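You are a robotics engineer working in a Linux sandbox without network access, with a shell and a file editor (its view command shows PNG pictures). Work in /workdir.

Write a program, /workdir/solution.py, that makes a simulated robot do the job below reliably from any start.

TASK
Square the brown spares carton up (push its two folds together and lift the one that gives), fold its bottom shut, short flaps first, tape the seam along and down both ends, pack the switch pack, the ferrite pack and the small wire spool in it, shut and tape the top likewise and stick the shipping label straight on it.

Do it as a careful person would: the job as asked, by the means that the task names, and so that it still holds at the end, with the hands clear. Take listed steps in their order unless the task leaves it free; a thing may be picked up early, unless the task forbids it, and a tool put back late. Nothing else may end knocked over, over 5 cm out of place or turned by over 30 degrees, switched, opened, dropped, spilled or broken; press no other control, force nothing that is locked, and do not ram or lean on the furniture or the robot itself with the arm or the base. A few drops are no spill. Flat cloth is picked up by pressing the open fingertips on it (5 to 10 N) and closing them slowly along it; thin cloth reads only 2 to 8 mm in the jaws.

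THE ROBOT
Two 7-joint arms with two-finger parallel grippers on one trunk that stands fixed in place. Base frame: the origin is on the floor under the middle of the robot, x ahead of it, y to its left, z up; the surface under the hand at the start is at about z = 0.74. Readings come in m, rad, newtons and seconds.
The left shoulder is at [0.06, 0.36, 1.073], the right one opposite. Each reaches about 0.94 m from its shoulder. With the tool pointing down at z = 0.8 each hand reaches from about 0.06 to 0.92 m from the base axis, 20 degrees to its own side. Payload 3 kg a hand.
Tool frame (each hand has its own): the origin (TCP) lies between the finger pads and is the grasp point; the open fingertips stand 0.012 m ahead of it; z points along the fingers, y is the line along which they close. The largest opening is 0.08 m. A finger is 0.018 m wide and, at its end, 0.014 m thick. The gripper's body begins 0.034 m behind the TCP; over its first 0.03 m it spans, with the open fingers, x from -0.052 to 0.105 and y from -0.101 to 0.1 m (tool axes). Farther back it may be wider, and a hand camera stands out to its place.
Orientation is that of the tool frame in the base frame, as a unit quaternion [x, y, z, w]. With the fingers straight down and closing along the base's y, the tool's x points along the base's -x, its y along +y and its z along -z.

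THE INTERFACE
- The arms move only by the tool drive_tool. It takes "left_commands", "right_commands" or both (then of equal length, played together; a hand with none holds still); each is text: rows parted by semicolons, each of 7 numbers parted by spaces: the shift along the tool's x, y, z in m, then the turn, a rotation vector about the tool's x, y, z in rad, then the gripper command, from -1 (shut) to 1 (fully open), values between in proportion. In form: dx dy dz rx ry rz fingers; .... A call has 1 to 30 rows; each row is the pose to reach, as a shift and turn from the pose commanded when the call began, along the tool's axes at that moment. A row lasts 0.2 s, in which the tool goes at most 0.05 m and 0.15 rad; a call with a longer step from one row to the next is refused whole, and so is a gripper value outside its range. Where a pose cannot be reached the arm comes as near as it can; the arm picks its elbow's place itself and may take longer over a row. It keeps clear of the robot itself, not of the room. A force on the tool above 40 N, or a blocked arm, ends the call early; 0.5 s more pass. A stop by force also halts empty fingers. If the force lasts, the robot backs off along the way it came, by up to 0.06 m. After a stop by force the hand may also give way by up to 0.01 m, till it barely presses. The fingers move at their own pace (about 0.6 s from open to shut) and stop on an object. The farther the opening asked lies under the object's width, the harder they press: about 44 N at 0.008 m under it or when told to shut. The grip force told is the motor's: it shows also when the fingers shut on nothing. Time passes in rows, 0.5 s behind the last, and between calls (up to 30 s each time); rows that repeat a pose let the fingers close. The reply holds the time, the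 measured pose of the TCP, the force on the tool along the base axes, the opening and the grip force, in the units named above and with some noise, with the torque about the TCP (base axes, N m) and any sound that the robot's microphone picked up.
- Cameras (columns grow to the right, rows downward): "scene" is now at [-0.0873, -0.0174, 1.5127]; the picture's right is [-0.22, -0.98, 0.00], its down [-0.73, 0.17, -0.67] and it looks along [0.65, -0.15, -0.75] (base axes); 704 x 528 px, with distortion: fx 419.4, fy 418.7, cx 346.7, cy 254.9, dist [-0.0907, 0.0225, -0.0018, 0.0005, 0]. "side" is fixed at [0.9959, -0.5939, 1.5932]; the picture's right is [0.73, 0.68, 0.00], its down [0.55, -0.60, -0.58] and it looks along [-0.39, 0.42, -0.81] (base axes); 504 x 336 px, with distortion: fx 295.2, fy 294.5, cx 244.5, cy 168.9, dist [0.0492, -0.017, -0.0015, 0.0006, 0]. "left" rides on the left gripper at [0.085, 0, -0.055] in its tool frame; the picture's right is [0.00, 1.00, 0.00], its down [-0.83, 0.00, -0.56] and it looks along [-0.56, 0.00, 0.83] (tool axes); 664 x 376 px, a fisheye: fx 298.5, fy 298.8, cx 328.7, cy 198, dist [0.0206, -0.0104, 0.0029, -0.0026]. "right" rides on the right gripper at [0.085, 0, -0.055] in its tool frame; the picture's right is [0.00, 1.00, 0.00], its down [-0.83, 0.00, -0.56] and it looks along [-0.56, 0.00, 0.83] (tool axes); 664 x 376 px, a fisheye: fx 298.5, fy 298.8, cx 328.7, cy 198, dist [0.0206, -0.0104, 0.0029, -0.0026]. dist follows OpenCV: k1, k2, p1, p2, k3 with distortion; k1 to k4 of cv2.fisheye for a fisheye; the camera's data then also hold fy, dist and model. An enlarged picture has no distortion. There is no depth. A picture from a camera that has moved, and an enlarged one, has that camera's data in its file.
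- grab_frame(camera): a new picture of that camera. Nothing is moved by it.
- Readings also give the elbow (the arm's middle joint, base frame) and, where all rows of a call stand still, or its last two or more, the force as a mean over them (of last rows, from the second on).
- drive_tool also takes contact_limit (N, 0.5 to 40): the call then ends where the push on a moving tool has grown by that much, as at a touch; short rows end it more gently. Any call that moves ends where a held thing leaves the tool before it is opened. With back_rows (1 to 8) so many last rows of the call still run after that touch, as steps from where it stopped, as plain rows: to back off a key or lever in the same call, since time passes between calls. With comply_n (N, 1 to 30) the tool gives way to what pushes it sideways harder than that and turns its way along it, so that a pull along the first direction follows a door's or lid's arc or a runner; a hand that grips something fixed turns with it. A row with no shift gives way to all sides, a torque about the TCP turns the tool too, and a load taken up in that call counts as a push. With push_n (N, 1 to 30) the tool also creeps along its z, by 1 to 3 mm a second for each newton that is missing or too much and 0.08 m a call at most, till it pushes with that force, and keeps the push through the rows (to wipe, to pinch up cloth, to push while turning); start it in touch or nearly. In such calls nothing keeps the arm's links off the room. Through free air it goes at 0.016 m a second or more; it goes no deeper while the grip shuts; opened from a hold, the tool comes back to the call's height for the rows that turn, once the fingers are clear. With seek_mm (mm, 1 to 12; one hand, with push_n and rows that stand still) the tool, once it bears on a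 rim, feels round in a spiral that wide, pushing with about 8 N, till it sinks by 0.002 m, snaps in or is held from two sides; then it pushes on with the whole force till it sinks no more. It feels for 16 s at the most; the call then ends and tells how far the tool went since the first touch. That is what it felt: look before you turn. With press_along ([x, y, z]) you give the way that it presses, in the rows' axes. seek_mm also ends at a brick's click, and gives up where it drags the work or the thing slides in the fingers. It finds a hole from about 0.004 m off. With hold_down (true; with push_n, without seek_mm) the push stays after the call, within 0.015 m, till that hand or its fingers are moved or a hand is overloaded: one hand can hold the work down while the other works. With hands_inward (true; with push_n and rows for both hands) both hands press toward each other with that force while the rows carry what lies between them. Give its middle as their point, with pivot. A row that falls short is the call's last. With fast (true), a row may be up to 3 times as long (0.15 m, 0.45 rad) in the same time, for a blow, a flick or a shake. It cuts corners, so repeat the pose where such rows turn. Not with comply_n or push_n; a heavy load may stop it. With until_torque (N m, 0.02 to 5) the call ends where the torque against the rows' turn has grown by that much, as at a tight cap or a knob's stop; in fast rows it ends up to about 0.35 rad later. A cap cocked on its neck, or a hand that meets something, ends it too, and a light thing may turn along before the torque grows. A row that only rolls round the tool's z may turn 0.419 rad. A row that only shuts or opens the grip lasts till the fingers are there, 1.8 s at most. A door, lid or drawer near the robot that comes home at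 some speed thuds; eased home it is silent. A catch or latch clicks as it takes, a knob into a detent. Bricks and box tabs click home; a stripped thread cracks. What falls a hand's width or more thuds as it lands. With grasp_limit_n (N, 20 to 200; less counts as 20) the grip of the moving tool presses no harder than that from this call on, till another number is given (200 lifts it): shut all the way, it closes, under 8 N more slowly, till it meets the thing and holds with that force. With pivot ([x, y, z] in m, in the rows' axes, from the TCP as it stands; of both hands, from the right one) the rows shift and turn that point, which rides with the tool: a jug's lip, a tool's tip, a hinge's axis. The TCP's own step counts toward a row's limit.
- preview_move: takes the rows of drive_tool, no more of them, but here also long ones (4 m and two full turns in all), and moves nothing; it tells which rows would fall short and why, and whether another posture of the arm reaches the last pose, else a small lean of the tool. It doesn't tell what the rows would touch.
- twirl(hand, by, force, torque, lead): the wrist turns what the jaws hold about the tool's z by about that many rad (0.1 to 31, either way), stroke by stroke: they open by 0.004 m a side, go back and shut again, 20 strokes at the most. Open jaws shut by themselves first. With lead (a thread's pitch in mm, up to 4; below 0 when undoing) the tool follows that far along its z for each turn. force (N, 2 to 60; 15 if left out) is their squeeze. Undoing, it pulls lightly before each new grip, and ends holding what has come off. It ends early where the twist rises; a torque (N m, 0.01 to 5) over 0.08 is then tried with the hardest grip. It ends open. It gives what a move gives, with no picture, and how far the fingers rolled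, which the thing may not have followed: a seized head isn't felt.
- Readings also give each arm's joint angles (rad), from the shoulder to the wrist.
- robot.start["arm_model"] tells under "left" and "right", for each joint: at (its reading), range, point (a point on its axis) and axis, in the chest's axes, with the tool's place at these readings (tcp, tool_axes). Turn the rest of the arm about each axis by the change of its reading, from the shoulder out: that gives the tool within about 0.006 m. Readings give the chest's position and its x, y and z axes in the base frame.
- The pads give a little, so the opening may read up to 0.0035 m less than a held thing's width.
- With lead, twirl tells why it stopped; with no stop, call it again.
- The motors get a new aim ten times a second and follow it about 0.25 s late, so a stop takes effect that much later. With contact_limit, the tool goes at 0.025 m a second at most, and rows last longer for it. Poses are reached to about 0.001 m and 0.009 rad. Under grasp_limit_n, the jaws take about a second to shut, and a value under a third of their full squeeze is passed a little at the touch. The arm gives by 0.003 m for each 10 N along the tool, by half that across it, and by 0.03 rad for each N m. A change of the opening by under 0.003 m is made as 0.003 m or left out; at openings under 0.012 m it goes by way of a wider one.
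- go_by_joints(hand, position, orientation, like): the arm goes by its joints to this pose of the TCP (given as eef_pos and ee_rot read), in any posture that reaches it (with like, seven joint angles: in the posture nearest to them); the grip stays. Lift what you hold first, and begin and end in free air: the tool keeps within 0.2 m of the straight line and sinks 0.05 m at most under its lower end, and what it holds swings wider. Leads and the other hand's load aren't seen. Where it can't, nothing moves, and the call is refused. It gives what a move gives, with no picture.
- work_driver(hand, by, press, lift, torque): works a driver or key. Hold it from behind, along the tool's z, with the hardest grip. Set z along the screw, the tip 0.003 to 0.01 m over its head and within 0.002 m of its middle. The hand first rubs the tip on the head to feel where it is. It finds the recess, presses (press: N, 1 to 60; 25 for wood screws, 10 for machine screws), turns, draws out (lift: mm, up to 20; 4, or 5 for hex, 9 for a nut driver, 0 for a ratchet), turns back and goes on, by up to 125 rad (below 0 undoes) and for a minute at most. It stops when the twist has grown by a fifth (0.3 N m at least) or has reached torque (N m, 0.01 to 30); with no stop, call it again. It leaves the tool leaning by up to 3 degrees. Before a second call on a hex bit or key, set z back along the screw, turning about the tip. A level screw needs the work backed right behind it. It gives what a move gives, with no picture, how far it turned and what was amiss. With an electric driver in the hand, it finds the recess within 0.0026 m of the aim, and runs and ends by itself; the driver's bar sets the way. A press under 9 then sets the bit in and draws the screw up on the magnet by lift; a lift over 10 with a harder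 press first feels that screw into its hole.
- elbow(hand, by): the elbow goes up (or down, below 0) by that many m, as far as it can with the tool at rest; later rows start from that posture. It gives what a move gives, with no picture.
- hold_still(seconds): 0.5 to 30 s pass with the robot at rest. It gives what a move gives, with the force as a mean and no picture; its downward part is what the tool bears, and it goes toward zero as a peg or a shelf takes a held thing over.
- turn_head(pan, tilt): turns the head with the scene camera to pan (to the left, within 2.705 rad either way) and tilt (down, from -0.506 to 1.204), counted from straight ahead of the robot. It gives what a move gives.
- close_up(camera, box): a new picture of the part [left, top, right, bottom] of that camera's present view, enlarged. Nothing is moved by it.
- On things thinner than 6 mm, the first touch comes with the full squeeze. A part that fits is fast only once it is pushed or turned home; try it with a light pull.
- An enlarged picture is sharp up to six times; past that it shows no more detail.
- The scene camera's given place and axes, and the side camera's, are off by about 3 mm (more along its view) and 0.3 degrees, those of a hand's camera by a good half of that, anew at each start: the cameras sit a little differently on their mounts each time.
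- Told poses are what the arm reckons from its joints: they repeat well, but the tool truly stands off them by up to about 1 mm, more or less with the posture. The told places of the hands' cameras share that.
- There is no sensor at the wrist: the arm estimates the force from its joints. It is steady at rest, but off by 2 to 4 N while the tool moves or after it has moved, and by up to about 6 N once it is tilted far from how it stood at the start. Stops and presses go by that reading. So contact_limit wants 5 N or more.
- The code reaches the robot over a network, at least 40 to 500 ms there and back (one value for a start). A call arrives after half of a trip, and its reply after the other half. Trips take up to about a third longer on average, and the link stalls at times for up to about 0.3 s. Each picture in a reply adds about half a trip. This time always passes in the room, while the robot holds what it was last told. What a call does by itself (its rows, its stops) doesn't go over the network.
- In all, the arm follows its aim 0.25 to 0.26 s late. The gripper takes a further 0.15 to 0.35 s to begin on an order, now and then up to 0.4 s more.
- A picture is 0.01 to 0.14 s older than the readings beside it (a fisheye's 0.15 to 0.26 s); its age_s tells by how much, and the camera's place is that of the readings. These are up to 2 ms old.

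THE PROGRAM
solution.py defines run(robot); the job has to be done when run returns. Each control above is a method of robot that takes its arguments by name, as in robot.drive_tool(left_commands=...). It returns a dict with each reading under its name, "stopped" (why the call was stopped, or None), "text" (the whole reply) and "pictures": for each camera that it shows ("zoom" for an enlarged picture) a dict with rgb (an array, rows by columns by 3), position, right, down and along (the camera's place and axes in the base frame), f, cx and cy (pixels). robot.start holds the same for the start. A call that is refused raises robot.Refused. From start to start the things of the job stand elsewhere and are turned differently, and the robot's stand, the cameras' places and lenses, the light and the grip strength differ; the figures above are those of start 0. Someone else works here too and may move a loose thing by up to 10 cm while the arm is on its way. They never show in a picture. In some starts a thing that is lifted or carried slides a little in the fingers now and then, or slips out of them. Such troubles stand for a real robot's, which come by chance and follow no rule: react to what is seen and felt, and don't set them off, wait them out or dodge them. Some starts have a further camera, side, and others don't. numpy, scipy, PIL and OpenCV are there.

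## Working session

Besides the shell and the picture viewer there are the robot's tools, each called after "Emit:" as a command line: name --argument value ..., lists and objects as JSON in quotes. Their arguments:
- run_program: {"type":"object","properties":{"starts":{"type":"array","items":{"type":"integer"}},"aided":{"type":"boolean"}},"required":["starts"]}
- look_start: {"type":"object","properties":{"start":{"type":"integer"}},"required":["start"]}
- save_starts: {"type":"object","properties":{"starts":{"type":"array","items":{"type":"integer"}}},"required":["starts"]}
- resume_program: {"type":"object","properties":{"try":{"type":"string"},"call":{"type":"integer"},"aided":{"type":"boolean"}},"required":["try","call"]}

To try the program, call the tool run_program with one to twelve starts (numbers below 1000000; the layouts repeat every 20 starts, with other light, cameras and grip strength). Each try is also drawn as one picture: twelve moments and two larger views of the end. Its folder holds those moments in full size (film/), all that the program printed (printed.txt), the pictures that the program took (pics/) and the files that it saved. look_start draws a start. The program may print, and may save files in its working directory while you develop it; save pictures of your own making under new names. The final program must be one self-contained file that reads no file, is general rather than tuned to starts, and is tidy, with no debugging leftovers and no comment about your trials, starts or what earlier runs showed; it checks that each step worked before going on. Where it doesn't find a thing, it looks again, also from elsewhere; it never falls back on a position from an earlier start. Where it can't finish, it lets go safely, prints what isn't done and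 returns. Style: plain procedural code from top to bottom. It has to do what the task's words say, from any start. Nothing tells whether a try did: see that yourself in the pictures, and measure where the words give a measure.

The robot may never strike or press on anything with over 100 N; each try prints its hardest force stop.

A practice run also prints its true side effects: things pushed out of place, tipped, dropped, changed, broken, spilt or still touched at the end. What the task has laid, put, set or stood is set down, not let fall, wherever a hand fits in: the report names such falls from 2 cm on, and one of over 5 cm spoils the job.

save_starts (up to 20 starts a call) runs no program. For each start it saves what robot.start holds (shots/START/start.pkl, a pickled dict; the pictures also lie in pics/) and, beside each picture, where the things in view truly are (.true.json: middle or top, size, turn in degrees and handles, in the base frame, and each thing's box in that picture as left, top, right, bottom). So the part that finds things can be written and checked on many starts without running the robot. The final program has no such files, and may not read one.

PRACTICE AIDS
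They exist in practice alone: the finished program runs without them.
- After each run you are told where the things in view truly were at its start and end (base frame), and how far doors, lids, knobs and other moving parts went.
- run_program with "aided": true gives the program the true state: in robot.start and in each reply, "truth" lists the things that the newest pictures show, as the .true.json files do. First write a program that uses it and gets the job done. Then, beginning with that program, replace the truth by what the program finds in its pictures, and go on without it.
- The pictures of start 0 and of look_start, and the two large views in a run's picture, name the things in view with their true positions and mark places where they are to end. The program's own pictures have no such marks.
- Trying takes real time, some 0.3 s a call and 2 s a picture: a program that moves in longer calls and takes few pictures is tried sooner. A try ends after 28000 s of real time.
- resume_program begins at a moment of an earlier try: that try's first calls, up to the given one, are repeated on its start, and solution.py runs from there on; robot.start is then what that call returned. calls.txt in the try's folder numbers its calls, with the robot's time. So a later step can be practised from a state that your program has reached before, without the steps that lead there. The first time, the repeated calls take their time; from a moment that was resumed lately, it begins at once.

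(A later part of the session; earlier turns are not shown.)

```bash
cd /workdir; sed -n 1,400p dev/p3_job.py
```

```text
# ---------------------------------------------------------------- setting the carton up

def fingertip_at(point, normal, axes, half_span=0.0):
    """The pose in which the nearest edge of the fingertips touches a surface at the point."""
    into = axes.T @ -normal
    return point - axes @ vec(0.008 * np.tanh(4 * into[0]), half_span * np.tanh(4 * into[1]), 0.012), axes


def on_flap(out, angle, radius, along=0.0):
    """A point on the outer face of an upper flap (0 degrees: upright, 90: shut) and the face's normal."""
    s, c = sincos(angle)
    if abs(out[0]) > 0.5:
        hinge = (box['rim'] - 0.004) * Z + out * HALF_LENGTH + along * Y
    else:
        hinge = box['rim'] * Z + out * HALF_WIDTH + along * X
    normal = c * out + s * Z
    return hinge + radius * (c * Z - s * out) + SKIN * normal, normal


def together(pose_for, *values):
    return {hand: [pose_for(hand, *np.atleast_1d(v)) for v in values] for hand in HANDS}


def joined(*goals):
    return {hand: sum((way[hand] for way in goals), []) for hand in goals[0]}


def survey():
    """Finds the carton and the tape gun, and picks a place for the work within the carton's own patch of table."""
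    box.update(foot=vec(0.57, -0.15, TABLE), axes=np.eye(3), rim=HIGH_RIM, top=0.02, flaps=[0] * 4, goods={})
    room['back'] = 0.75
    find('carton', [(LYING, vec(0.57, -0.15, 0, 2))], 0.32, range(-36, 37, 6))
    put_box(room['carton'])
    x, y = box['foot'][:2]
    near = np.clip(0.54, x - 0.038, x + 0.035)
    turn = np.interp(near, [0.485, 0.53, 0.57, 0.6], [24, 21, 12, 3])
    room.update(back=x + 0.275, start=box['foot'], station=dict(foot=vec(near - 0.012, max(y - 0.07, -0.27), TABLE), axes=rot(Z, turn)))
    find('tape gun', [(FLAT_GUN, vec(x + 0.04, y - 0.38, 0))], 0.22, range(-48, 49, 8))


def slide(hand, top, axes, opening, by):
    """Draws a thing over the table with the fingertips on its top."""
    pose = fingertip_at(top, Z, axes)
    bring({hand: [up(back(pose, 0.07), 0.015), pose, shifted(pose, by)]}, {hand: opening})
    move(hand, up(pose, 0.012), step=0.02)
    move(hand, up(pose, -0.01), contact_limit=5)
    move(hand, shifted(aim(hand), by), step=0.006, push_n=8, press_along=downward(hand))
    move(hand, up(aim(hand), 0.1))


def make_room():
    """Draws the flat carton to its own patch of table, with room for a hand toward the tape gun and the right shoulder."""
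    roll = vec(*room['tape gun'][:2], TABLE) + rot(Z, room['tape gun'][2]) @ vec(0.037, 0.009, 0)
    across, place = box['axes'][:, 1], room['start']
    if place[0] < 0.5 and place[1] < -0.12:
        place = vec(0.53, *place[1:])
    by = place + across * max(0, 0.366 + (roll - place) @ across) - box['foot']
    if np.linalg.norm(by) > 0.03 or by @ across > 0.01:
        hand = 'left' if box['foot'][1] > -0.08 else 'right'
        clear_away(OTHER[hand])
        slide(hand, on_box(0, -0.075, 0.0105), box['axes'] @ lean(SIDE[hand] * Y), 0.2, by)
        see_lying(2)


def push_folds():
    """Pushes the flat carton's two folds together and lifts the right one, which gives."""
    def edge(hand, y, z, degrees):
        axes = lean(SIDE[hand] * Y, degrees)
        return placed((vec(0, y, z) - axes @ vec(-0.0088, 0, 0.012), axes))

    def beside(hand, height):
        return edge(hand, 0.121, 0.004 + height, 6) if hand == 'left' else edge(hand, -0.271, 0.008 + height, 4)

    def at(hand, angle):
        s, c = sincos(angle)
        if hand == 'left':
            return edge(hand, 0.101 + np.interp(angle, [12, 40], [0, 0.007]) + max(0, 0.034 - 0.068 * c / max(s, 0.1)), 0.004, 6)
        return edge(hand, -0.101 - 0.15 * c - np.interp(angle, [12, 40], [0, 0.006]), 0.003 + 0.15 * s, 4)

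    bring(joined(together(beside, 0.06, 0), together(at, 2, 45, 93)), {'left': -1, 'right': -1})
    check(see_lying(2, from_above=False) < 0.012, 'the carton has been moved')
    go(together(beside, 0.03, 0), step=0.015)
    go(together(at, 2), step=0.004)
    box['top'] = 0.15
    play(together(at, *np.arange(3, 31, 1.5), *range(33, 94, 3), *range(88, 54, -5)))
    move('right', shifted(aim('right'), box['axes'] @ vec(0, -0.05, 0)), step=0.02)
    go({'left': [up(aim('left'), 0.2)], 'right': [up(aim('right'), 0.15)]})
    see_lying(36, 2)
    check(box['shear'] > 20, 'the carton has not opened')


def flap_pinch(hand, outward, shear, leaning):
    """The pose that holds the hand's own long flap, spread by outward, of the carton standing at that shear."""
    side = SIDE[hand]
    (s, c), (ss, cs) = sincos(outward), sincos(shear)
    point = vec(side * (HALF_WIDTH * cs - 0.085), side * (HALF_WIDTH * ss + 0.058 * s), HIGH_RIM + 0.058 * c)
    return placed((point, rot(X, -side * outward) @ lean(-side * X, leaning)))


def stand_up():
    """Takes the opened carton by a long bottom flap and stands it on its top flaps at the place for the work."""
    shear, axes, found = box['shear'], box['axes'], dict(box)
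    s, c = sincos(shear)

    def way(leaning):
        if lies['carton'] is STANDING:
            taking = [up(flap_pinch('left', 0, shear, leaning), height) for height in (0.1, 0.05, 0, 0.02, 0.04)]
        else:
            pinch = on_box(-0.0455 - 0.057, 0.085 - 0.15 * c, 0.005 + 0.15 * s)
            pitched = [axes @ rot(Y, pitch - 90) @ lean(Y, leaning) for pitch in (45, 35, 60)]
            taking = [(pinch + axes @ vec(-0.05, 0.03, 0.10), pitched[0]), (pinch + axes @ vec(-0.05, 0, 0.005), pitched[1]),
                      (pinch, pitched[1]), (pinch + vec(0.02, 0, 0.08), pitched[1]),
                      (pinch + vec(0.07, 0.03, 0.20), rot(Z, -30) @ pitched[2])]
        box.update(room['station'])
        standing = flap_pinch('left', 0, shear, leaning)
        box.update(found)
        return {'left': taking + [up(standing, 0.065), standing]}

    clear_away('right')
    *taking, standing = way(*easiest(way, [(0,), (15,), (30,)]))['left']
    bring({'left': taking + [standing]}, {'left': 0.5})
    move('left', taking[1])
    move('left', taking[2], step=0.02)
    take_hold('left', 'carton', 0.0015, 0.007)
    box['top'] = HIGH_RIM + FLAP
    move('left', taking[3], step=0.012)
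    note('lifted')
    move('left', *taking[4:], step=0.03)
    move('left', up(standing, 0.012), step=0.02)
    note('hanging')
    move('left', up(standing, -0.015), contact_limit=5)
    release('left', 0.3)
    move('left', up(standing, 0.07), step=0.02)
    box.update(room['station'], shear=min(shear + 5, 90))
    note('standing')


def square_up():
    """Holds both long flaps and bends the carton past square, so that it springs back square."""
    shear = box['shear']

    def parts(*leanings):
        def at(hand, outward, angle, away=0.0, lift=0.0):
            return up(back(flap_pinch(hand, outward, angle, leanings[hand == 'right']), away), lift)

        spread = max(0, -np.mean(box['flaps'][2:]))
        return (together(at, (25, shear, 0, 0.065), (spread, shear, 0, 0.065), (spread, shear)),
                together(at, *[(max(a, spread), shear + 0.4 * a) for a in (10, 20, 30, 40)],
                         *[(40, t) for t in np.linspace(shear + 30, 137, 7)]),
                together(at, *[(40, t) for t in range(130, 89, -10)], (30, 90), (20, 90)),
                together(at, (20, 90, 0.05), (20, 90, 0.05, 0.05)))

    coming, bending, easing, leaving = parts(*easiest(lambda *c: joined(*parts(*c)), [(30, 15), (15, 15), (15, 30), (0, 30), (30, 0)]))
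    bring(joined(coming, bending, easing, leaving), {'left': 0.4, 'right': 0.4})
    go(coming, step=0.02)
    set_grips({'left': -1, 'right': -1})
    check(min(reading(hand, 'width') for hand in HANDS) > 0.0015, 'a long flap was missed')
    note('pinched')
    go(bending, step=0.012)
    note('bent')
    go(easing, step=0.012)
    set_grips({'left': -0.3, 'right': -0.3})
    go(leaving, slack=0.1)
    see_standing(doubt=(8, 5, 5, 10, 10), shear=90, flaps=[0, 0, -20, -20])
    check(abs(box['shear'] - 90) < 7, 'the carton is not square')


def set_up():
    if state['try']:
        guess = box_values()[:3]
        find('carton', [(LYING, np.r_[guess, shear]) for shear in (2, 36)]
             + [(STANDING, np.r_[guess, shear, [0] * 4]) for shear in (42, 90)], 0.24, range(-90, 91, 10))
        put_box(room['carton'])
    if lies['carton'] is LYING:
        see_lying(box['shear'])
        if box['shear'] < 20:
            make_room()
            push_folds()
        stand_up()
    else:
        see_standing(doubt=(10, 5, 5, 15, 15), flaps=room['carton'][4:])
        off = np.linalg.norm(box['foot'] - room['station']['foot']) + np.linalg.norm(box['axes'] - room['station']['axes']) / 5
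        if off > 0.06:
            stand_up()
    see_standing(doubt=(10, 5, 5, 8, 8))
    square_up()


# ---------------------------------------------------------------- folding the flaps

def spread_long_flaps():
    """Bends both long flaps outward, so that the hands get at the short flaps and into the carton."""
    def at(hand, angle, lift=0.0):
        out = SIDE[hand] * Y
        point, normal = on_flap(out, -angle, 0.056)
        return up(placed(fingertip_at(point - 2 * SKIN * normal, -normal, lean(out, np.interp(angle, [0, 90], [22, 10])))), lift)

    if max(box['flaps'][2:]) > -40:
        bring(together(at, (-15, 0.08), -15, 45, 105, (55, 0.12)), {'left': -1, 'right': -1})
        go(together(at, -15), step=0.02)
        play(together(at, *range(-10, 106, 5), 105))
        go(together(at, 80, 55, (55, 0.12)), step=0.02)
        see_standing(flaps=[*box['flaps'][:2], -54, -54])
        check(max(box['flaps'][2:]) < -40, 'the long flaps do not stay spread')


def crease_short_flaps():
    """Pushes both short flaps shut at once, so that the carton stays put; they spring half way back."""
    def at(hand, angle, lift=0.0):
        side = SIDE[hand]
        point, normal = on_flap(-side * X, angle, np.interp(angle, [0, 80], [0.062, 0.052]))
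        return up(placed(fingertip_at(point, normal, lean(side * unit(vec(-1, 1, 0)), 35 if side > 0 else 8), 0.012)), lift)

    if min(box['flaps'][:2]) < 38:
        bring(together(at, (-15, 0.06), -15, 45, 90, (35, 0.06)), {'left': -1, 'right': -1})
        go(together(at, -15), step=0.02)
        play(together(at, *range(-10, 91, 5), 90))
        go(together(at, 75, 55, 35), step=0.015)
        go(together(at, (35, 0.06)))
        see_standing(flaps=[48, 48, *box['flaps'][2:]])
        check(min(box['flaps'][:2]) > 38, 'the short flaps are not creased')


def holder(u, v, height, yaw=0):
    """The left hand's pose with its open fingertips on the shut flaps."""
    return placed(fingertip_at(vec(u, v, box['rim'] + SKIN + height), Z, rot(Z, yaw) @ lean(Y, 45)))


def fold_long_flaps():
    """Folds the long flaps over the short ones; the left hand ends holding both of them down."""
    def at(hand, angle, out=0.0, lift=0.0):
        side = SIDE[hand]
        radius = np.interp(angle, [-50, 45, 90], [0.066, 0.056, 0.03 if side > 0 else 0.04])
        pose = fingertip_at(*on_flap(side * Y, angle, radius, -0.04 * side), lean(side * Y, 45 if side > 0 else 35))
        return placed(shifted(pose, vec(0, side * out, lift)))

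    def astride(angle, lift=0.0):
        point = on_flap(Y, angle, np.interp(angle, [50, 90], [0.066, 0.0605]))[0]
        return holder(-0.045, point[1] - 0.016, point[2] - box['rim'] - SKIN + lift, 20)

    def on_short_flaps(height):
        axes = lean(-Y, 21, -X)
        return placed((vec(0.068, -0.042, box['rim'] - 0.002 + height) - axes @ vec(0, -0.03, 0.012), axes))

    left, right = np.array(box['flaps'][2:]) - 12
    holding = [on_short_flaps(height) for height in (0.08, 0, 0, 0, 0.09) if max(left, right) < 0]
    around = [placed((vec(0.04, -0.17, box['rim'] + 0.12), lean(-Y, 35))), at('right', right, 0.03, 0.02), at('right', right, 0.015)]
    bring({'left': [at('left', left, 0.05, 0.09), at('left', left), at('left', 20)] + [at('left', 85)] * 5 + [astride(90), holder(-0.04, 0.06, 0)],
           'right': holding + around[:2] + [at('right', 85)] * 2 + around[:1]}, {'left': 1, 'right': 0.5})
    if holding:
        move('right', on_short_flaps(0.02), step=0.015)
        move('right', on_short_flaps(-0.002), step=0.01)
        note('short flaps held')
    move('left', at('left', left, 0.03, 0.01), at('left', left, 0.015), step=0.025)
    play({'left': [at('left', angle) for angle in np.linspace(left, 85, 30)]})
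    bear_down('left', 6)
    note('left flap')
    if holding:
        move('right', holding[-1])
    move('right', *around, grip=0.6, step=0.03)
    play({'right': [at('right', angle) for angle in np.linspace(right, 85, 30)]})
    bear_down('right', 10)
    note('right flap')
    move('left', *[at('left', angle) for angle in (75, 60, 45)], at('left', 40, 0, 0.01), astride(45, 0.01), step=0.015)
    play({'left': [astride(angle) for angle in np.linspace(45, 88, 16)]})
    bear_down('left', 9)
    move('right', up(aim('right'), 0.01), shifted(aim('right'), box['axes'] @ vec(0, -0.05, 0.10)))
    note('taken over')
    see_standing(('right',), (3, 2, 2, 4, 4), [[88, 88, 88, 55]], flaps=[88] * 4)
    check(min(box['flaps']) > 80, 'the long flaps are not held shut')
    box['top'] = box['rim'] + 0.01


# ---------------------------------------------------------------- the tape gun

ROLLER = vec(0.1425, -0.051, -0.001)  # in the gun's own axes
END = HALF_LENGTH + SKIN + 0.012      # the roller's axis when it touches an end wall


def gun_grasp(roll, depth, tilt=0.0):
    """The right hand's pose in the gun's axes, on the handle of a gun that lies with that roll."""
    axes = rot(X, -roll) @ tool(-Z, Y) @ rot(Y, -tilt)
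    return vec(-0.063 if roll else -0.049, -0.017, 0) - depth * axes[:, 2], axes


def with_gun(origin, axes):
    point, hand_axes = state['gun grasp']
    return origin + axes @ point, axes @ hand_axes


def gun_on_table(values, form):
    return with_gun(vec(*values[:2], TABLE + form['height']), rot(Z, values[2]) @ form['axes'])


def gun_at(u, height, tilt, v=0.0):
    """The hand's pose with the roller at that height over the rim; the handle leans toward the robot by tilt."""
    s, c = sincos(tilt)
    axes = np.stack([s * X - c * Z, c * X + s * Z, -Y], 1)
    return placed(with_gun(vec(u, v, box['rim'] + height) - axes @ ROLLER, axes))


def hover(name, hand, grasp):
    """Looks at a thing from above and again from close by, following it if it has been moved meanwhile."""
    for _ in range(3):
        see_near(name, hand)
        move(hand, up(grasp(), 0.06))
        if see_near(name, hand) < 0.008:
            return
        move(hand, up(grasp(), 0.12))
    raise RuntimeError('the %s does not lie still' % name)


def lift_gun(onward):
    """Takes the gun by its handle as it lies, in a posture that suits the way that follows."""
    def grasp():
        return gun_on_table(room['tape gun'], form)

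    form = lies['tape gun']
    state['gun grasp'] = gun_grasp(form['roll'], -0.007 if form['roll'] else -0.0116)
    bring({'right': [up(grasp(), 0.12), grasp(), up(grasp(), 0.2)] + onward()}, {'right': 0.4})
    hover('tape gun', 'right', grasp)
    check(lies['tape gun'] is form, 'the tape gun lies another way')
    room.setdefault('gun home', room['tape gun'])
    move('right', up(grasp(), 0.04), step=0.02)
    come_to('right', grasp())
    take_hold('right', 'tape gun', 0.018, 0.037)
    move('right', up(grasp(), 0.03), step=0.01)
    move('right', up(grasp(), 0.2), step=0.03)


def see_gun_in_hand(roll=0):
    tilt, depth = see_handle()
    note('handle %.1f %.4f' % (tilt, depth), False)
    state['gun grasp'] = gun_grasp(roll, depth, tilt)
    return tilt


def roller_place():
    """Where the roller is along the seam, and how high over the rim."""
    (point, axes), (grasp, grasp_axes) = aim('right'), state['gun grasp']
    u, _, height = (point + axes @ grasp_axes.T @ (ROLLER - grasp) - box['foot']) @ box['axes']
    return u, height - box['rim']


def put_gun_back():
    """Draws the gun clear of the carton and lays it where it was first taken."""
    if abs(aim('right')[1][2, 2]) < 0.7:
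        u, height = roller_place()
        if height < 0.05:
            out = shifted(aim('right'), box['axes'][:, 0] * np.sign(u) * max(0, END + 0.012 - abs(u)) * (height < 0.005))
            move('right', out, up(out, 0.05 - height), step=0.015, slack=0.1)
        move('right', gun_at(0.55 - box['foot'][0], box['top'] - box['rim'] + 0.06, 0, -0.12), step=0.04, slack=0.1)
    home = gun_on_table(room['gun home'], FLAT_GUN)
    move('right', up(home, 0.2), up(home, 0.025), step=0.04)
    move('right', up(home, -0.001), contact_limit=8)
    release('right', 0.1)
    move('right', up(home, 0.12))
    room['tape gun'], lies['tape gun'] = room['gun home'], FLAT_GUN
    off = see_near('tape gun', 'right') + abs(room['tape gun'][2] - room['gun home'][2]) / 500
    check(lies['tape gun'] is FLAT_GUN and off < 0.03, 'the tape gun does not lie as it lay')
    del room['gun home']


def turn_gun_over():
    """The left hand holds the hanging gun by the end of its handle and twirls it, till the right can take it anew."""
    def hanging(roll):
        axes = np.stack([-Z, X, -Y], 1) @ rot(X, roll)
        return vec(0.45, 0, 1.15) - axes @ vec(0, -0.017, 0), axes

    def by_end(twirl, height=0.0):
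        return vec(0.45, 0, 1.293 + height), lean(rot(Z, twirl) @ Y)

    roll = lies['tape gun']['roll']
    clear_away('left')
    lift_gun(lambda: [with_gun(*hanging(roll))])
    move('right', shifted(with_gun(*hanging(roll)), -0.25 * Y), with_gun(*hanging(roll)), step=0.03)
    see_gun_in_hand(roll)
    move('right', with_gun(*hanging(roll)), step=0.02)
    twirls = [np.linspace(0, end, 7) for end in (roll, roll - 360 * np.sign(roll))]
    twirl = min(twirls, key=lambda angles: plan({'left': [by_end(a) for a in angles]}, alone=True)[0])
    bring({'left': [shifted(by_end(0, 0.06), 0.15 * Y)] + [by_end(a) for a in twirl]}, {'left': 0.6})
    move('left', by_end(0, 0.06), by_end(0, 0.035))
    come_to('left', by_end(0))
    take_hold('left', 'tape gun', 0.018, 0.037)
    release('right', 0.6)
    move('right', back(aim('right'), 0.14), step=0.025)
    move('left', *[by_end(a) for a in twirl])
    state['gun grasp'] = gun_grasp(0, -0.0116)
    move('right', back(with_gun(*hanging(0)), 0.14), back(with_gun(*hanging(0)), 0.045))
    come_to('right', with_gun(*hanging(0)))
    take_hold('right', 'tape gun', 0.018, 0.026)
    release('left', 0.6)
    move('left', up(aim('left'), 0.06), shifted(aim('left'), vec(0, 0.2, 0.06)))


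def recover_gun():
    """Finds the gun where it has fallen, and lays it back as it lay."""
    guess = (room['gun home'] + room['tape gun']) / 2 + vec(0, 0.08, 0)
```

```bash
cd /workdir; sed -n 400,770p dev/p3_job.py
```

```text
    guess = (room['gun home'] + room['tape gun']) / 2 + vec(0, 0.08, 0)
    find('tape gun', [(form, guess) for form in FORMS['tape gun']], 0.3, range(-180, 180, 10))
    if lies['tape gun'] is FLAT_GUN:
        lift_gun(lambda: [gun_on_table(room['gun home'], FLAT_GUN)])
    else:
        turn_gun_over()
    put_gun_back()


# ---------------------------------------------------------------- taping

def roll_on_wall(end, tilt, stations):
    """Rolls on an end wall; at each station it tries the heights, pressing in ever more, till the tape is heard to come."""
    move('right', gun_at(end * (END + 0.009), stations[0][0], tilt), step=0.01)
    free, gap = force('right'), -0.001
    for heights in stations:
        state['heard'] = ''
        for height in heights:
            move('right', gun_at(end * (END + gap), height, tilt), step=0.007)
            note('roll %.3f %.4f %.1f %s' % (height, gap, end * (force('right') - free) @ box['axes'][:, 0], state['heard']), False)
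            if 'rip' in state['heard']:
                break
            gap = max(gap - 0.0015, -0.014)
    return height, gap


def lay_tape():
    """Sticks the tape up the far end wall, along the seam and down the near wall, and cuts it."""
    def on_top(u, height=SKIN + 0.012):
        return gun_at(u, height, np.interp(u, [-0.1, 0, 0.1], [30, 0, -3]))

    def roll_on_top(places):
        height = roller_place()[1]
        move('right', *[on_top(u, height) for u in places], step=0.006, push_n=9, press_along=downward('right'))

    def upright():
        return [gun_at(0.6 - box['foot'][0], 0.07, 0, -0.12), gun_at(END + 0.012, 0.04, -3)]

    for _ in range(3):
        lift_gun(lambda: upright() + [gun_at(END, -0.04, -3), on_top(0.1), on_top(0), on_top(-0.1), gun_at(-END - 0.01, 0, 52),
                                      gun_at(-END, -0.04, 52), gun_at(-END - 0.02, -0.04, 38), gun_at(-END - 0.02, 0.05, 38),
                                      gun_at(0.55 - box['foot'][0], 0.07, 0, -0.12), gun_on_table(room['tape gun'], FLAT_GUN)])
        move('right', *upright(), step=0.03)
        if abs(see_gun_in_hand()) < 4:
            break
        put_gun_back()
    check('right' in state['held'], 'the tape gun keeps sliding in the jaws')
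    bear_down('left', 19)
    note('gun upright')
    move('right', gun_at(END + 0.012, 0.02, -3))
    _, gap = roll_on_wall(1, -3, [[-0.041] * 7, [-0.028] * 3, [-0.01] * 3])
    move('right', gun_at(END + gap, 0.026, -3), on_top(0.1, 0.026), on_top(0.1, 0.016), step=0.008)
    play({'right': [aim('right')] * 12}, push_n=9, press_along=downward('right'))
    note('pressed %.4f %s' % (roller_place()[1], force('right')), False)
    roll_on_top([0.05])
    move('left', up(aim('left'), 0.015), step=0.008)
    move('left', holder(-0.04, 0.06, 0.015), holder(-0.04, 0.06, 0.002), step=0.015)
    bear_down('left', 19)
    roll_on_top(np.linspace(0.04, -0.1, 15))
    note('along %.4f' % roller_place()[1])
    move('right', gun_at(-0.108, roller_place()[1], 35), gun_at(-END - 0.004, 0.017, 45), gun_at(-END - 0.009, 0, 52), step=0.008)
    height, gap = roll_on_wall(-1, 52, [[-0.01] * 9, [-0.026] * 3, [-0.036, -0.039, -0.042, -0.045, -0.048]])
    state['heard'] = ''
    for tilt in (46, 42, 38, 34, 30):
        move('right', gun_at(-END - gap - 0.001, height, tilt), step=0.005)
        note('cut %d %s' % (tilt, state['heard']), False)
        if 'snap' in state['heard']:
            break
    move('right', gun_at(-END - 0.015, height, tilt), step=0.008, slack=0.02)
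    note('taped')
    see_gun_in_hand()


def shut():
    """Folds the upper flaps shut, short ones first, and tapes them."""
    if 'gun home' in room:
        recover_gun()
    if state['try']:
        see_standing(others=[[0, 0, -54, -54], [48, 48, -54, -54], [88, 88, 49, -54], [88, 88, 49, 49], [88] * 4])
        if min(box['flaps']) > 80 and tape_is_whole():
            return
    box['top'] = box['rim'] + FLAP
    if max(box['flaps'][2:]) < 20:
        spread_long_flaps()
        crease_short_flaps()
    fold_long_flaps()
    lay_tape()
    put_gun_back()
    move('left', up(aim('left'), 0.02), shifted(aim('left'), box['axes'] @ vec(0, 0.05, 0.1)))
    check(tape_is_whole(), 'the tape has a gap')


# ---------------------------------------------------------------- turning it over and packing

def turn_over():
    """Rolls the carton upright between the fingertips of both hands, with a new hold half way."""
    def at(hand, angle, height, lift, gap):
        out = SIDE[hand] * Y
        axes = lean(out, 78.001 + 24 * angle / 180)
        edge = np.sign(-axes[:, 0] @ out) * 0.0088
        point = vec(-0.04, 0, height - TALL / 2) + out * (HALF_WIDTH + SKIN + gap) - axes @ vec(edge, 0, 0.012)
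        point += edge * unit(axes[:, 0] - out * (axes[:, 0] @ out))
        s, c = sincos(angle)
        middle = (abs(s) * (HALF_LENGTH + SKIN) + abs(c) * TALL / 2 + lift) * Z
        return placed((rot(Y, angle) @ point + middle, rot(Y, angle) @ axes))

    if box['rim'] == HIGH_RIM:
        if state['try']:
            see_standing()
        high, low, squeeze = 0.15, 0.088, -0.003
        first = together(at, *[(angle, high, 0.015, squeeze) for angle in range(0, 91, 10)])
        second = together(at, *[(angle, low, 0.015, squeeze) for angle in range(90, 181, 10)])
        leaving = together(at, (180, low, 0, 0.01), (180, low, 0.03, 0.04), (180, low, 0.15, 0.06))
        bring(joined(together(at, (0, high, 0.1, 0.05), (0, high, 0, 0.04)), first, second, leaving), {'left': 1, 'right': 1})
        go(together(at, (0, high, 0, 0.04), (0, high, 0, 0.012)), step=0.03)
        go(together(at, (0, high, 0, squeeze)), step=0.005)
        note('squeezed')
        go(first, step=0.025)
        go(together(at, (90, high, -0.001, squeeze)), step=0.006)
        note('on end')
        go(together(at, (90, high, 0, 0.008), (90, low, 0, 0.008)), step=0.012)
        go(together(at, (90, low, 0, squeeze)), step=0.005)
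        go(second, step=0.025)
        go(together(at, (180, low, -0.001, squeeze)), step=0.006)
        box.update(rim=LOW_RIM, top=TALL, shear=180 - box['shear'], flaps=[0] * 4)
        go(leaving, step=0.02, slack=0.1)
    see_standing()
    spread_long_flaps()


GOODS = ('switch pack', 'ferrite pack', 'small wire spool')
HAND_POINTS = np.array([(x, y, -0.034) for x in (-0.02, 0.02) for y in np.linspace(-0.1, 0.1, 11)]
                       + [(0.105, 0, -0.055), (-0.052, 0, -0.05)])


def grasp_of(name, turn, leaning, values=None):
    x, y, own = room[name] if values is None else values
    return vec(x, y, TABLE + lies[name]['size'][2] + (0.002 if 'pack' in name else -0.002)), lean(rot(Z, own + turn) @ X, leaning)


def way_out(name, turn):
    """The least shift of a thing over the table after which the feeder and the carton leave the hand room to take it."""
    point, axes = grasp_of(name, turn, 0)
    others = [room[other][:2] for other in GOODS if other != name and other in room and other not in box['goods']]
    for length, direction in itertools.product(np.arange(0, 0.2, 0.01), range(0, 360, 30)):
        by = length * rot(Z, direction) @ X
        points = point + by + HAND_POINTS @ axes.T
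        feeder = (points - vec(*room['shipping label'][:2], TABLE)) @ rot(Z, room['shipping label'][2]) - 0.01 * X
        carton = (points - box['foot']) @ box['axes']
        blocked = (abs(feeder) < (0.07, 0.07, 0.082)).all(1) | (abs(carton[:, :2]) < (0.125, 0.148)).all(1)
        crowded = any(np.linalg.norm((point + by)[:2] - other) < min(0.09, np.linalg.norm(point[:2] - other)) for other in others)
        if not blocked.any() and not crowded and (point + by)[0] >= min(point[0], room['start'][0] - 0.11):
            return by
    return 0 * X


def slot_for(name):
    """A pack goes to the emptier end of the carton, the spool onto a pack that lies flat."""
    packs = [(not flat, along) for other, (along, flat) in box['goods'].items() if 'pack' in other]
    if 'pack' not in name:
        return min(packs, key=lambda pack: pack[0])[1]
    return -0.051 if packs and packs[0][1] > 0 else 0.052


def find_goods(name):
    x, y, _ = room['start']
    if 'shipping label' not in room:
        find('shipping label', [(FORMS['shipping label'][0], vec(x + 0.1, y + 0.33, 0))], 0.2, range(-45, 46, 15))
    if state['try']:
        find(name, [(form, vec(x, y + 0.18, 0)) for form in FORMS[name]], 0.34, range(0, 180, 15))
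    else:
        find(name, [(form, vec(x, y + 0.26, 0)) for form in FORMS[name][:2]], 0.22, range(0, 180, 15))


def pack(name):
    """Takes a thing from the table and sets it down in the carton, unless it has fallen in already."""
    def inside(leaning):
        return placed((vec(along, 0, height + leaning / 3000), lean(-np.sign(along) * X, leaning)))

    def way(turn, leaning):
        grasp, above = grasp_of(name, turn, leaning), up(inside(leaning), 0.21 - height)
        half_way = mix(up(grasp_of(name, turn, leaning, found), 0.18), above, 0.5)
        return [up(grasp, 0.12), grasp, up(grasp, 0.16), half_way, above, inside(leaning)]

    def cost(hand, turn, leaning):
        return (plan({hand: way(turn, leaning)}, alone=True)[0] + 0.3 * (hand == 'right') + leaning / 50
                + 20 * np.linalg.norm(way_out(name, turn)))

    if state['try']:
        see_standing()
        if see_inside(name) is not None:
            box['goods'][name] = see_inside(name), False
            return
    find_goods(name)
    found, along, height = room[name], slot_for(name), 0.068 if 'pack' in name else 0.073
    turns = range(0, 360, 60 if lies[name] is FORMS['small wire spool'][0] else 180)
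    hand, turn, leaning = min(itertools.product(HANDS, turns, (0, 15) if along > 0 else (0,)), key=lambda option: cost(*option))
    clear_away(OTHER[hand])
    opening = (lies[name]['size'][1] + 0.016) / 0.04 - 1
    bring({hand: way(turn, leaning)}, {hand: opening})
    see_near(name, hand)
    by = way_out(name, turn)
    if by.any():
        draw_clear(name, hand, by + 0.01 * unit(by))
        bring({hand: way(turn, leaning)}, {hand: opening})
    hover(name, hand, lambda: grasp_of(name, turn, leaning))
    check(np.linalg.norm(way_out(name, turn)) < 0.015, 'the hand has no room at the %s' % name)
    poses, size = way(turn, leaning), lies[name]['size']
    move(hand, up(poses[1], 0.025), step=0.02)
    come_to(hand, poses[1])
    take_hold(hand, name, size[1] - 0.006, size[1] + 0.003, 20)
    note('gripped')
    move(hand, up(poses[1], 0.02), step=0.01)
    move(hand, *poses[2:5])
    move(hand, up(poses[5], 0.05), step=0.03)
    move(hand, poses[5], contact_limit=12)
    note('inside')
    check(pose_of(hand)[0][2] < poses[5][0][2] + 0.022, 'the %s does not go down into the carton' % name)
    release(hand, opening)
    move(hand, poses[4])
    see_standing()
    check(see_inside(name) is not None, 'the %s does not show in the carton' % name)
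    box['goods'][name] = along, size[2] < 0.04


def draw_clear(name, hand, by):
    """Slides a thing by that much; the hand reaches in aslant where the thing lies close to the carton."""
    top = vec(*room[name][:2], TABLE + lies[name]['size'][2])
    local = (top - box['foot']) @ box['axes']
    out = box['axes'] @ (np.sign(local[1]) * Y if abs(local[1]) - 0.08 > abs(local[0]) - 0.11 else np.sign(local[0]) * X)
    if abs(local[0]) < 0.2 and abs(local[1]) < 0.2:
        axes = lean(-out, 55, out)
    else:
        axes = min((lean(unit(side * by)) for side in (1, -1)), key=lambda a: np.linalg.norm(a - aim(hand)[1]))
    slide(hand, top, axes, -0.6, by)
    room[name] = room[name] + by


# ---------------------------------------------------------------- labelling

LABEL_LANE = 0.037  # from the seam to the middle of the left flap


def label_pinch(origin, axes, along, height, pitch):
    """The pose with the fingertips at that place of a label's own axes, pointing along it and down by pitch."""
    hand_axes = axes @ rot(Y, pitch - 90) @ lean(Y, state['label lean'])
    return origin + axes @ vec(along, 0, height) - 0.012 * hand_axes[:, 2], hand_axes


def on_feeder(*values):
    x, y, turn = room['shipping label']
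    return label_pinch(vec(x, y, TABLE + 0.075), rot(Z, turn), *values)


def on_carton(*values):
    return label_pinch(on_box(0, LABEL_LANE, LOW_RIM + SKIN), box['axes'], *values)


def lay_label():
    """Peels the label off the feeder by its free end, sets its far end on the carton and lowers the rest after it."""
    def way(leaning):
        state['label lean'] = leaning
        return {'left': [on_feeder(-0.06, 0.12, 50), on_feeder(-0.06, 0.009, 38), on_feeder(-0.033, 0.009, 38),
                         on_feeder(-0.024, 0.04, 45), on_feeder(-0.024, 0.14, 55), on_carton(0.002, 0.11, 60),
                         on_carton(-0.028, 0.024, 55), on_carton(-0.076, 0.08, 55)]}

    clear_away('right')
    leaning, = easiest(way, [(0,), (-20,), (20,)])
    bring(way(leaning), {'left': 0})
    see_near('shipping label', 'left')
    poses = way(leaning)['left']
    move('left', up(poses[1], 0.04), poses[1], step=0.03)
    move('left', poses[2], step=0.01)
    set_grips({'left': -1}, grasp_limit_n=20)
    note('label pinched')
    move('left', poses[3], up(poses[3], 0.03), step=0.008)
    move('left', *poses[4:6], step=0.03)
    note('label over carton', zoom=True)
    move('left', on_carton(0.002, 0.08, 60), step=0.015)
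    move('left', on_carton(0.002, 0.072, 60), on_carton(-0.012, 0.055, 60), on_carton(-0.024, 0.036, 58), poses[6], step=0.005)
    set_grips({'left': -0.5})
    move('left', on_carton(-0.056, 0.03, 55), step=0.005)
    move('left', poses[7], step=0.02)


def see_stuck_label():
    """Looks down on the shut carton; gives the label's place and turn if it lies on top."""
    see_standing(doubt=(3, 2, 2, 2, 2))
    guess = np.r_[on_box(0, LABEL_LANE, 0)[:2], bearing(box['axes'][:, 0])]
    values, match, _ = look_for([(FORMS['stuck label'][0], guess)], vec(0.02, 0.02, 10), HANDS, 0.06, range(-30, 31, 10), 0.7)
    return values if match > 0.5 else None


def stick_label():
    """Lays the label on the top and presses it down all over, from its middle outward."""
    def dabs(hand, height):
        middle, across = vec(*label[:2], height), rot(Z, label[2]) @ Y
        return [up((middle + off * across, lean(SIDE[hand] * across)), lift)
                for off in (0.026, 0.009, -0.009, -0.026) for lift in (0.008, 0.008, 0.004, 0.0015, 0, 0, 0, 0.008, 0.008)]

    label = see_stuck_label() if state['try'] else None
    if label is None:
        lay_label()
        label = see_stuck_label()
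        check(label is not None, 'the label does not show on the carton')
    height = TABLE + LOW_RIM + SKIN + 0.012
    hand = min(HANDS, key=lambda hand: plan({hand: dabs(hand, height)[::9]}, alone=True)[0])
    first = dabs(hand, height)[0]
    clear_away(OTHER[hand])
    bring({hand: [up(first, 0.03), first]}, {hand: -1})
    move(hand, up(first, -0.005), step=0.008)
    play({hand: [aim(hand)] * 10}, push_n=6)
    height = aim(hand)[0][2] - 0.0015
    for opening in (-1, -0.125, 0.75):
        move(hand, dabs(hand, height)[0], grip=opening, step=0.008)
        play({hand: dabs(hand, height)[:18]})
        note('smoothed')
        play({hand: dabs(hand, height)[18:]})
    label = see_stuck_label()
    check(label is not None and abs(wrap(label[2] - bearing(box['axes'][:, 0]), 180)) < 8, 'the label is not straight')


# ---------------------------------------------------------------- the job

def let_go():
    """Lays down what the hands still hold, frees them and takes them out of the way."""
    call('hold_still', seconds=1)
    state['aim'] = {hand: pose_of(hand) for hand in HANDS}
    for hand in ('right', 'left'):
        name, source = state['held'].get(hand, (None, None))
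        if name and reading(hand, 'width') > 0.0015:
            if name == 'tape gun' and hand == 'right' and abs(state['gun grasp'][1][2, 2] + 1) < 0.2:
                put_gun_back()
                continue
            move(hand, aloft(aim(hand)), aloft(source), up(source, 0.03), step=0.03, slack=0.1)
            move(hand, source, contact_limit=8)
        release(hand, min(1, (reading(hand, 'width') + 0.016) / 0.04 - 1))
        move(hand, up(back(aim(hand), 0.05), 0.01), step=0.015, slack=0.1)
    box['top'] = max(box['top'], (box['rim'] + FLAP) * (box['top'] > 0.05))
    clear_away(*HANDS)


def attempt(step, *arguments):
    """Runs a step, and after a trouble frees the hands and runs it anew; tells whether it has worked."""
    for state['try'] in range(5):
        try:
            if state['try']:
                let_go()
            step(*arguments)
            return True
        except (RuntimeError, ValueError) as trouble:
            note('TROUBLE %s' % trouble)
            print('Trouble: %s.' % trouble)
    return False


STEPS = [('finding the carton and the tape gun', survey), ('squaring the carton up', set_up),
         ('shutting and taping the bottom', shut), ('turning the carton over', turn_over),
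         *[('packing the ' + name, pack, name) for name in GOODS],
         ('shutting and taping the top', shut), ('sticking the label on', stick_label)]


def run(robot):
    state.update(robot=robot, reply=robot.start, heard='', held={}, grip=dict.fromkeys(HANDS, 1))
    state.update(aim={hand: pose_of(hand) for hand in HANDS}, limits=np.array(robot.start['arm_model']['left']['range']))
    for number, (_, *step) in enumerate(STEPS):
        if not attempt(*step):
            print('Not done: %s.' % '; '.join(what for what, *_ in STEPS[number:]))
            break
    attempt(let_go)
```

```bash
cd /workdir; cat dev/dbg.py dev/r1.py dev/aided.py mk2.sh tl.sh; cat dev/x7.py; cat dev/t32.py dev/t33.py dev/vutil.py
```

```text
# ---- dev only: logging and resuming
import pickle, time
np.set_printoptions(precision=4, suppress=True, linewidth=170)
_print=print
def print(*a,**k):
    if D.get('dry'): return _print(*a,**k)
    with open('log.txt','a') as f: _print(*a,**k,file=f)
RESUME=None; D={'n':0,'log':{},'T':{}}
_call=call
def form_name(f):
    if f is LYING: return ('lying',0)
    if f is STANDING: return ('standing',0)
    return [(n,i) for n in FORMS for i,g in enumerate(FORMS[n]) if g is f][0]
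def keep():
    D['log'][D['n']]=pickle.dumps(({k:v for k,v in state.items() if k not in('robot','reply','pictures')},room,box,{n:form_name(f) for n,f in lies.items()}))
    if not D.get('dry'): pickle.dump((D['n'],D['log'][D['n']]),open('states2.pkl','ab'))
def call(name,**k):
    keep()
    r=_call(name,**k); D['n']+=1; keep()
    if name!='grab_frame': D['T']={}
    D['T'].update({t['name']:t for t in r.get('truth',[])})
    extra=[l[:250] for l in r['text'].split('\n') if l and not l.startswith(('clock','left_','right_','chest','head pan','stops so far')) and 'as much as was asked' not in l and 'joints allow' not in l]
    if extra and name not in('grab_frame','close_up'): print('   >>#%d'%D['n'],extra)
    if not D.get('dry'): open('joints.txt','a').write(repr((D['n'],name,state['reply']['clock'],state['reply']['left_joint angles'],state['reply']['right_joint angles']))+'\n')
    return r
_plan=plan
def plan(goals,alone=False):
    r=_plan(goals,alone)
    if not alone:
        import inspect; who=inspect.stack()[2].function; e=inspect.stack()[1].function=='easiest'
        if not e: D.setdefault('costs',[]).append((who,r[0],sum(v is not None for v in r[1].values())))
        if r[0]>0.3 or e: print('  plan%s %s %.2f'%('?'*e,who,r[0]),'' if e else {h[0]:None if q is None else q.round(2) for h,q in r[1].items() if h in goals})
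    return r
def note(tag,look=True,zoom=False):
    r=state['reply']; s=''
    if tag.startswith('TROUBLE'):
        import traceback; print('  '+' < '.join('%s:%d'%(f.name,f.lineno) for f in traceback.extract_tb(__import__('sys').exc_info()[2])[::-1] if f.name not in('check','play','go','move','attempt','g'))); _print(tag[:110],'#%d'%D['n'])
    if not look and not tag.startswith(('smoothed',)): return print('  #%d'%D['n'],tag)
    if look and not D.get('dry'):
        g=call('grab_frame',camera='scene'); T={t['name']:t for t in g.get('truth',[])}; c=T.get('brown spares carton')
        s=str(c and (c['centre'],c['yaw'],c['tilt']))+' '+' '.join('%s=%.0f'%(''.join(w[0] for w in n[20:].replace(' flap','').split()),t['now']) for n,t in sorted(T.items()) if 'now' in t and 'carton' in n)
        if zoom: shot('side' if 'side' in D['cams'] else 'scene',on_box(0.05,0,box['rim']),60)
    f=lambda h:'%s %s w%.4f'%(np.array(r[h+'_eef_pos']),np.array(r[h+'_ft_force']),r[h+'_width'])
    print('#%d %s t=%.0f L'%(D['n'],tag,r['clock']),f('left'),'R',f('right'),s)
def shot(cam,P,half):
    pic=call('grab_frame',camera=cam)['pictures'][cam]; u,v=proj(pic,P)[0]; H,W=pic['rgb'].shape[:2]
    return call('close_up',camera=cam,box=[int(max(0,u-half)),int(max(0,v-half)),int(min(W,u+half)),int(min(H,v+half))])
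def begin(robot):
    state.update(robot=robot,reply=robot.start,heard='',held={},limits=np.array(LIMITS)); state['try']=0
    state['aim']={h:pose_of(h) for h in HANDS}; state['grip']={h:1 for h in HANDS}; D['cams']=list(robot.start['pictures']) if 'pictures' in robot.start else []
    if RESUME:
        import os
        d='/workdir/runs/%s/'%RESUME[0]; D['n']=RESUME[1]; st={}
        if os.path.exists(d+'states2.pkl'):
            f=open(d+'states2.pkl','rb')
            try:
                while 1: n,v=pickle.load(f); st[n]=v
            except EOFError: pass
        else: st=pickle.load(open(d+'states.pkl','rb'))
        for n in sorted(st):
            if n<RESUME[1]: pickle.dump((n,st[n]),open('states2.pkl','ab'))
        a,b,c,*l=pickle.loads(st[RESUME[1]]); state.update(a); room.update(b); box.update(c)
        for n,(k,i) in (l[0] if l else {}).items(): lies[n]=LYING if k=='lying' else STANDING if k=='standing' else FORMS[k][i]
        if not l:
            room['start']=vec(*room['start'][:2],TABLE); box['goods']={}; lies.update({n:FORMS[n][0] for n in FORMS if n in room}); lies['carton']=LYING
LIMITS=[[-2.86234, 2.86234], [-1.72788, 1.72788], [-2.86234, 2.86234], [0.10472, 3.03687], [-2.86234, 2.86234], [-0.57596, 3.12414], [-3.64774, 2.07694]]

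def true_values(form):
    T=D['T']; C='brown spares carton'; n=form_name(form)[0]
    try:
        if form is LYING: c=T[C]; return vec(*c['centre'][:2],c['yaw']+90,T[C+' left wall']['now'])
        if form is STANDING:
            w=T.get(C+' left wall') or T[C+' right wall']; sh=w['now']; c=T[C]; e='bottom' if box['rim']>0.1 else 'top'
            yaw=bearing(box['axes'][:,0]); yaw+=wrap(c['yaw']-yaw,180); s,k=sincos(sh if e=='bottom' else 180-sh)
            o=vec(*c['centre'])+rot(Z,yaw)@vec(0.075*k,0.075*s+SKIN,0)
            return vec(*o[:2],yaw,sh if e=='bottom' else 180-sh,*[T.get('%s %s %s flap'%(C,w,e),{}).get('now',np.nan) for w in (('left','right') if e=='bottom' else ('right','left'))+('back','front')])
        t=T['red '+n if 'gun' in n else 'shipping label' if 'label' in n else n]
        return vec(*t['centre'][:2],t['yaw']+90*('label' in n))
    except KeyError: return None
def trace(pictures,fits):
    values,match,form=fits[-1]; n,i=form_name(form); t=true_values(form); s=''
    if t is not None:
        e=values-t; e[:2]*=1000; e[2]=0 if 'spool' in n else wrap(e[2],180); s='ERR '+' '.join('%.1f'%v for v in e)
    rest=' '.join('%s%d:%.2f'%(form_name(f)[0][0],form_name(f)[1],q) for _,q,f in fits[-2:-4:-1])
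    print('  see#%d %s/%d %s q%.2f'%(D['n'],n,i,''.join(p['name'][0] for p in pictures),match),'(%.3f %.3f)'%tuple(values[:2]),' '.join('%.0f'%v for v in values[2:]),s,'['+rest+']' if rest else '')
    D.setdefault('looks',[]).append(dict(n=D['n'],name=n,form=i,cams=[p['name'] for p in pictures],pos=[p['position'] for p in pictures],values=values,match=match,truth=t,rim=box.get('rim'),T=D['T'],box=dict(box)))
    pickle.dump(D['looks'],open('looks.pkl','wb'))


def logged(f):
    def g(*a):
        print('== %s %s #%d t=%.0f'%(f.__name__,a[0] if a and isinstance(a[0],str) else '',D['n'],state['reply']['clock'])); return f(*a)
    g.__name__=f.__name__; return g
for _n in 'make_room push_folds stand_up square_up spread_long_flaps crease_short_flaps fold_long_flaps lay_tape put_gun_back recover_gun turn_gun_over let_go lay_label draw_clear'.split(): globals()[_n]=logged(globals()[_n])
FIRST,LAST=0,99
def before(): pass
def run(robot):
    begin(robot)
    try:
        before()
        for i,(what,f,*a) in list(enumerate(STEPS))[FIRST:LAST]:
            print('STEP',i,what,'#%d'%D['n'])
            if not attempt(f,*a): _print('GAVE UP at',i,what); break
        attempt(let_go); note('end')
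    except Exception as e:
        import traceback; print(traceback.format_exc()[-900:]); _print('CRASH',repr(e)[:200]); note('fail')


# ---- dev only
def proj(pic,P):
    P=np.atleast_2d(P)-pic['position']
    c=np.stack([P@pic['right'],P@pic['down'],P@pic['along']],-1)
    fx=pic['f']; fy=pic.get('fy',fx); d=pic.get('dist')
    if pic.get('model')=='fisheye':
        r=np.hypot(c[...,0],c[...,1])+1e-12; t=np.arctan2(r,c[...,2])
        td=t*(1+d[0]*t**2+d[1]*t**4+d[2]*t**6+d[3]*t**8)
        x,y=c[...,0]/r*td,c[...,1]/r*td
    else:
        x,y=c[...,0]/c[...,2],c[...,1]/c[...,2]
        if d is not None:
            r2=x*x+y*y; k=1+d[0]*r2+d[1]*r2**2+d[4]*r2**3
            x,y=x*k+2*d[2]*x*y+d[3]*(r2+2*x*x), y*k+d[2]*(r2+2*y*y)+2*d[3]*x*y
    return np.stack([pic['cx']+fx*x,pic['cy']+fy*y],-1)
#!/bin/bash
# mk2.sh exp.py ["python tail"]
cd /workdir; cat dev/p1_motion.py dev/p2_vision.py dev/p3_job.py dev/aided.py dev/dbg.py dev/$1 > solution.py
echo "$2" >> solution.py
python3 -c "import ast;ast.parse(open('solution.py').read())"
#!/bin/bash
# tl.sh run n : tail of a dev log
grep -v "^  File\|^    [a-z~ ]\|^  ~\|^Trace" /workdir/runs/$1/log.txt | cut -c1-${3:-215} | tail -${2:-14}
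RESUME=('069_start20',349)
def run(robot):
    begin(robot)
    try:
        T=-3
        move('right', gun_at(END + 0.015, 0.02, T))
        move('right', gun_at(END + 0.009, -0.066, T), step=0.01); free=force('right')
        for gap in (0.001,-0.001,-0.003,-0.005,-0.007):
            state['heard']=''; move('right',gun_at(END+gap,-0.066,T),step=0.007); print('gap %.3f %.1f %s'%(gap,(force('right')-free)@box['axes'][:,0],state['heard']))
        for h in np.arange(-0.063,0.0,0.003):
            state['heard']=''; move('right',gun_at(END+gap,h,T),step=0.007); print('h %.3f %.1f %s'%(h,(force('right')-free)@box['axes'][:,0],state['heard']))
        note('end')
    except Exception as e:
        print(repr(e)); note('fail',zoom=True)
from vutil import *
def J(run): return {l[0]:l for l in map(eval,open('/workdir/runs/%s/joints.txt'%run))}
if __name__=='__main__':
  for run,ns in (('067_start38',range(114,120)),('067_start33',range(103,110)),('067_start20',range(113,120))):
    j=J(run)
    for n in ns:
        T=link_frames('right',np.array(j[n][4])[None])[0,7]; print(run[4:],n,j[n][1][:6],j[n][2],T[:3,3],T[:3,2].round(3))
from t32 import *
import re
def states(run):
    st={}; f=open('/workdir/runs/%s/states2.pkl'%run,'rb')
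    try:
        while 1: n,v=pickle.load(f); st[n]=v
    except EOFError: return st
if __name__=='__main__':
  for s in (20,25,26,28,29,33,38):
    run='067_start%d'%s; j=J(run); L=open('/workdir/runs/%s/log.txt'%run).read()
    m=re.search(r'#(\d+) along',L); n=int(m.group(1)) if m else 152
    a,b,c,l=pickle.loads(states(run)[n]); box.update(c)
    B=(arm_balls('left',np.array(j[n][3])[None])[0]-box['foot'])@box['axes']; g=B[:,1]-BALLS[:,4]
    print(s,box['foot'][:2],round(bearing(box['axes'][:,0])),j[n][3],' '.join('%d:%.3f'%(k,g[BALLS[:,0]==k].min()) for k in range(2,8)),B[BALLS[:,0]<7][g[BALLS[:,0]<7].argmin()].round(2),re.findall(r'plan fold_long_flaps (\S+)',L))
import sys,json,time,pickle,glob,numpy as np,cv2
from util import loadpic,starttruth,sheet,proj
exec(open('/workdir/dev/p1_motion.py').read()+open('/workdir/dev/p2_vision.py').read())
np.set_printoptions(precision=4,suppress=True,linewidth=170)
def lp(f):
    p=loadpic(f); p['name']=f[:-4].split('_')[-1]; p['log']=np.log(cv2.GaussianBlur(p['rgb'].astype(np.float32),(0,0),0.7)+8); return p
def draw(p,slabs,crop=True,size=300):
    im=p['rgb'].copy(); _,P,n=outline(slabs,edge_marks(slabs),p['position']); m=proj(p,P); k=1
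    if crop:
        H,W=im.shape[:2]; lo=np.clip(m.min(0)-15,0,[W-20,H-20]).astype(int); hi=np.clip(m.max(0)+15,lo+20,[W,H]).astype(int); k=size/(hi-lo).max(); im=cv2.resize(im[lo[1]:hi[1],lo[0]:hi[0]],None,fx=k,fy=k,interpolation=cv2.INTER_CUBIC); m=(m-lo+0.5)*k-0.5
    for u,v in m: cv2.circle(im,(int(round(u)),int(round(v))),1,(0,255,0),-1)
    return im
```

```bash
cd /workdir/runs; for s in 41 42 43 44 45 47 49 50 51 53 55 59; do echo "== $s: $(grep -o 'handle .*' 074_start$s/log.txt | cut -c8- | tr '\n' '|')"; done; ls 074_start59; sed -n 108,125p 074_start59/calls.txt | cut -c1-260; cat 074_start59/printed.txt | head -20
```

```text
== 41: 0.2 -0.0107|0.7 -0.0089|0.9 -0.0101|3.3 -0.0080|
== 42: 
== 43: 4.0 -0.0103|4.4 -0.0095|18.5 -0.0041|17.8 -0.0056|19.1 -0.0044|17.8 -0.0056|13.8 -0.0084|17.8 -0.0045|19.0 -0.0041|18.6 -0.0038|15.8 -0.0084|18.0 -0.0053|12.5 -0.0090|17.8 -0.0053|18.1 -0.0050|5.1 -0.0107|20.5 -0.0023|
== 44: 0.8 -0.0110|1.7 -0.0093|1.0 -0.0108|2.3 -0.0093|
== 45: 
== 47: -0.6 -0.0119|-0.8 -0.0106|-0.8 -0.0124|0.9 -0.0090|
== 49: 0.1 -0.0112|0.1 -0.0084|0.4 -0.0090|1.8 -0.0083|
== 50: 0.1 -0.0062|0.0 -0.0047|
== 51: 6.0 -0.0186|9.9 -0.0158|
== 53: -0.2 -0.0101|-1.0 -0.0094|-0.4 -0.0111|0.1 -0.0095|
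== 55: 0.2 -0.0106|0.6 -0.0083|1.1 -0.0098|2.6 -0.0084|
== 59: 14.5 -0.0072|14.3 -0.0075|14.4 -0.0068|14.6 -0.0067|14.4 -0.0075|14.3 -0.0077|14.9 -0.0063|14.6 -0.0072|14.2 -0.0077|14.3 -0.0075|
calls.txt
film
film.png
joints.txt
log.txt
looks.pkl
pics
printed.txt
solution.py
states2.pkl
108 245.7 s drive_tool
109 246.2 s grab_frame
110 248.6 s drive_tool
111 248.9 s grab_frame
112 249.3 s grab_frame
113 251.7 s drive_tool
114 255.5 s go_by_joints
115 258.6 s drive_tool
116 258.9 s grab_frame
117 260.8 s drive_tool
118 261.1 s grab_frame
119 262.7 s drive_tool
120 265.1 s drive_tool
121 266.6 s drive_tool
122 268.5 s drive_tool
123 271.1 s drive_tool
124 275.8 s drive_tool
125 276.1 s grab_frame
TROUBLE the tape gun keeps sliding in the jaws #170
TROUBLE the tape gun keeps sliding in the jaws #259
TROUBLE the tape gun is not where it was #296
TROUBLE a move ended early (stopped in row 5 (right hand): the held thing left the tool; the commanded pose is #358
TROUBLE the tape gun keeps sliding in the jaws #462
GAVE UP at 2 shutting and taping the bottom
```

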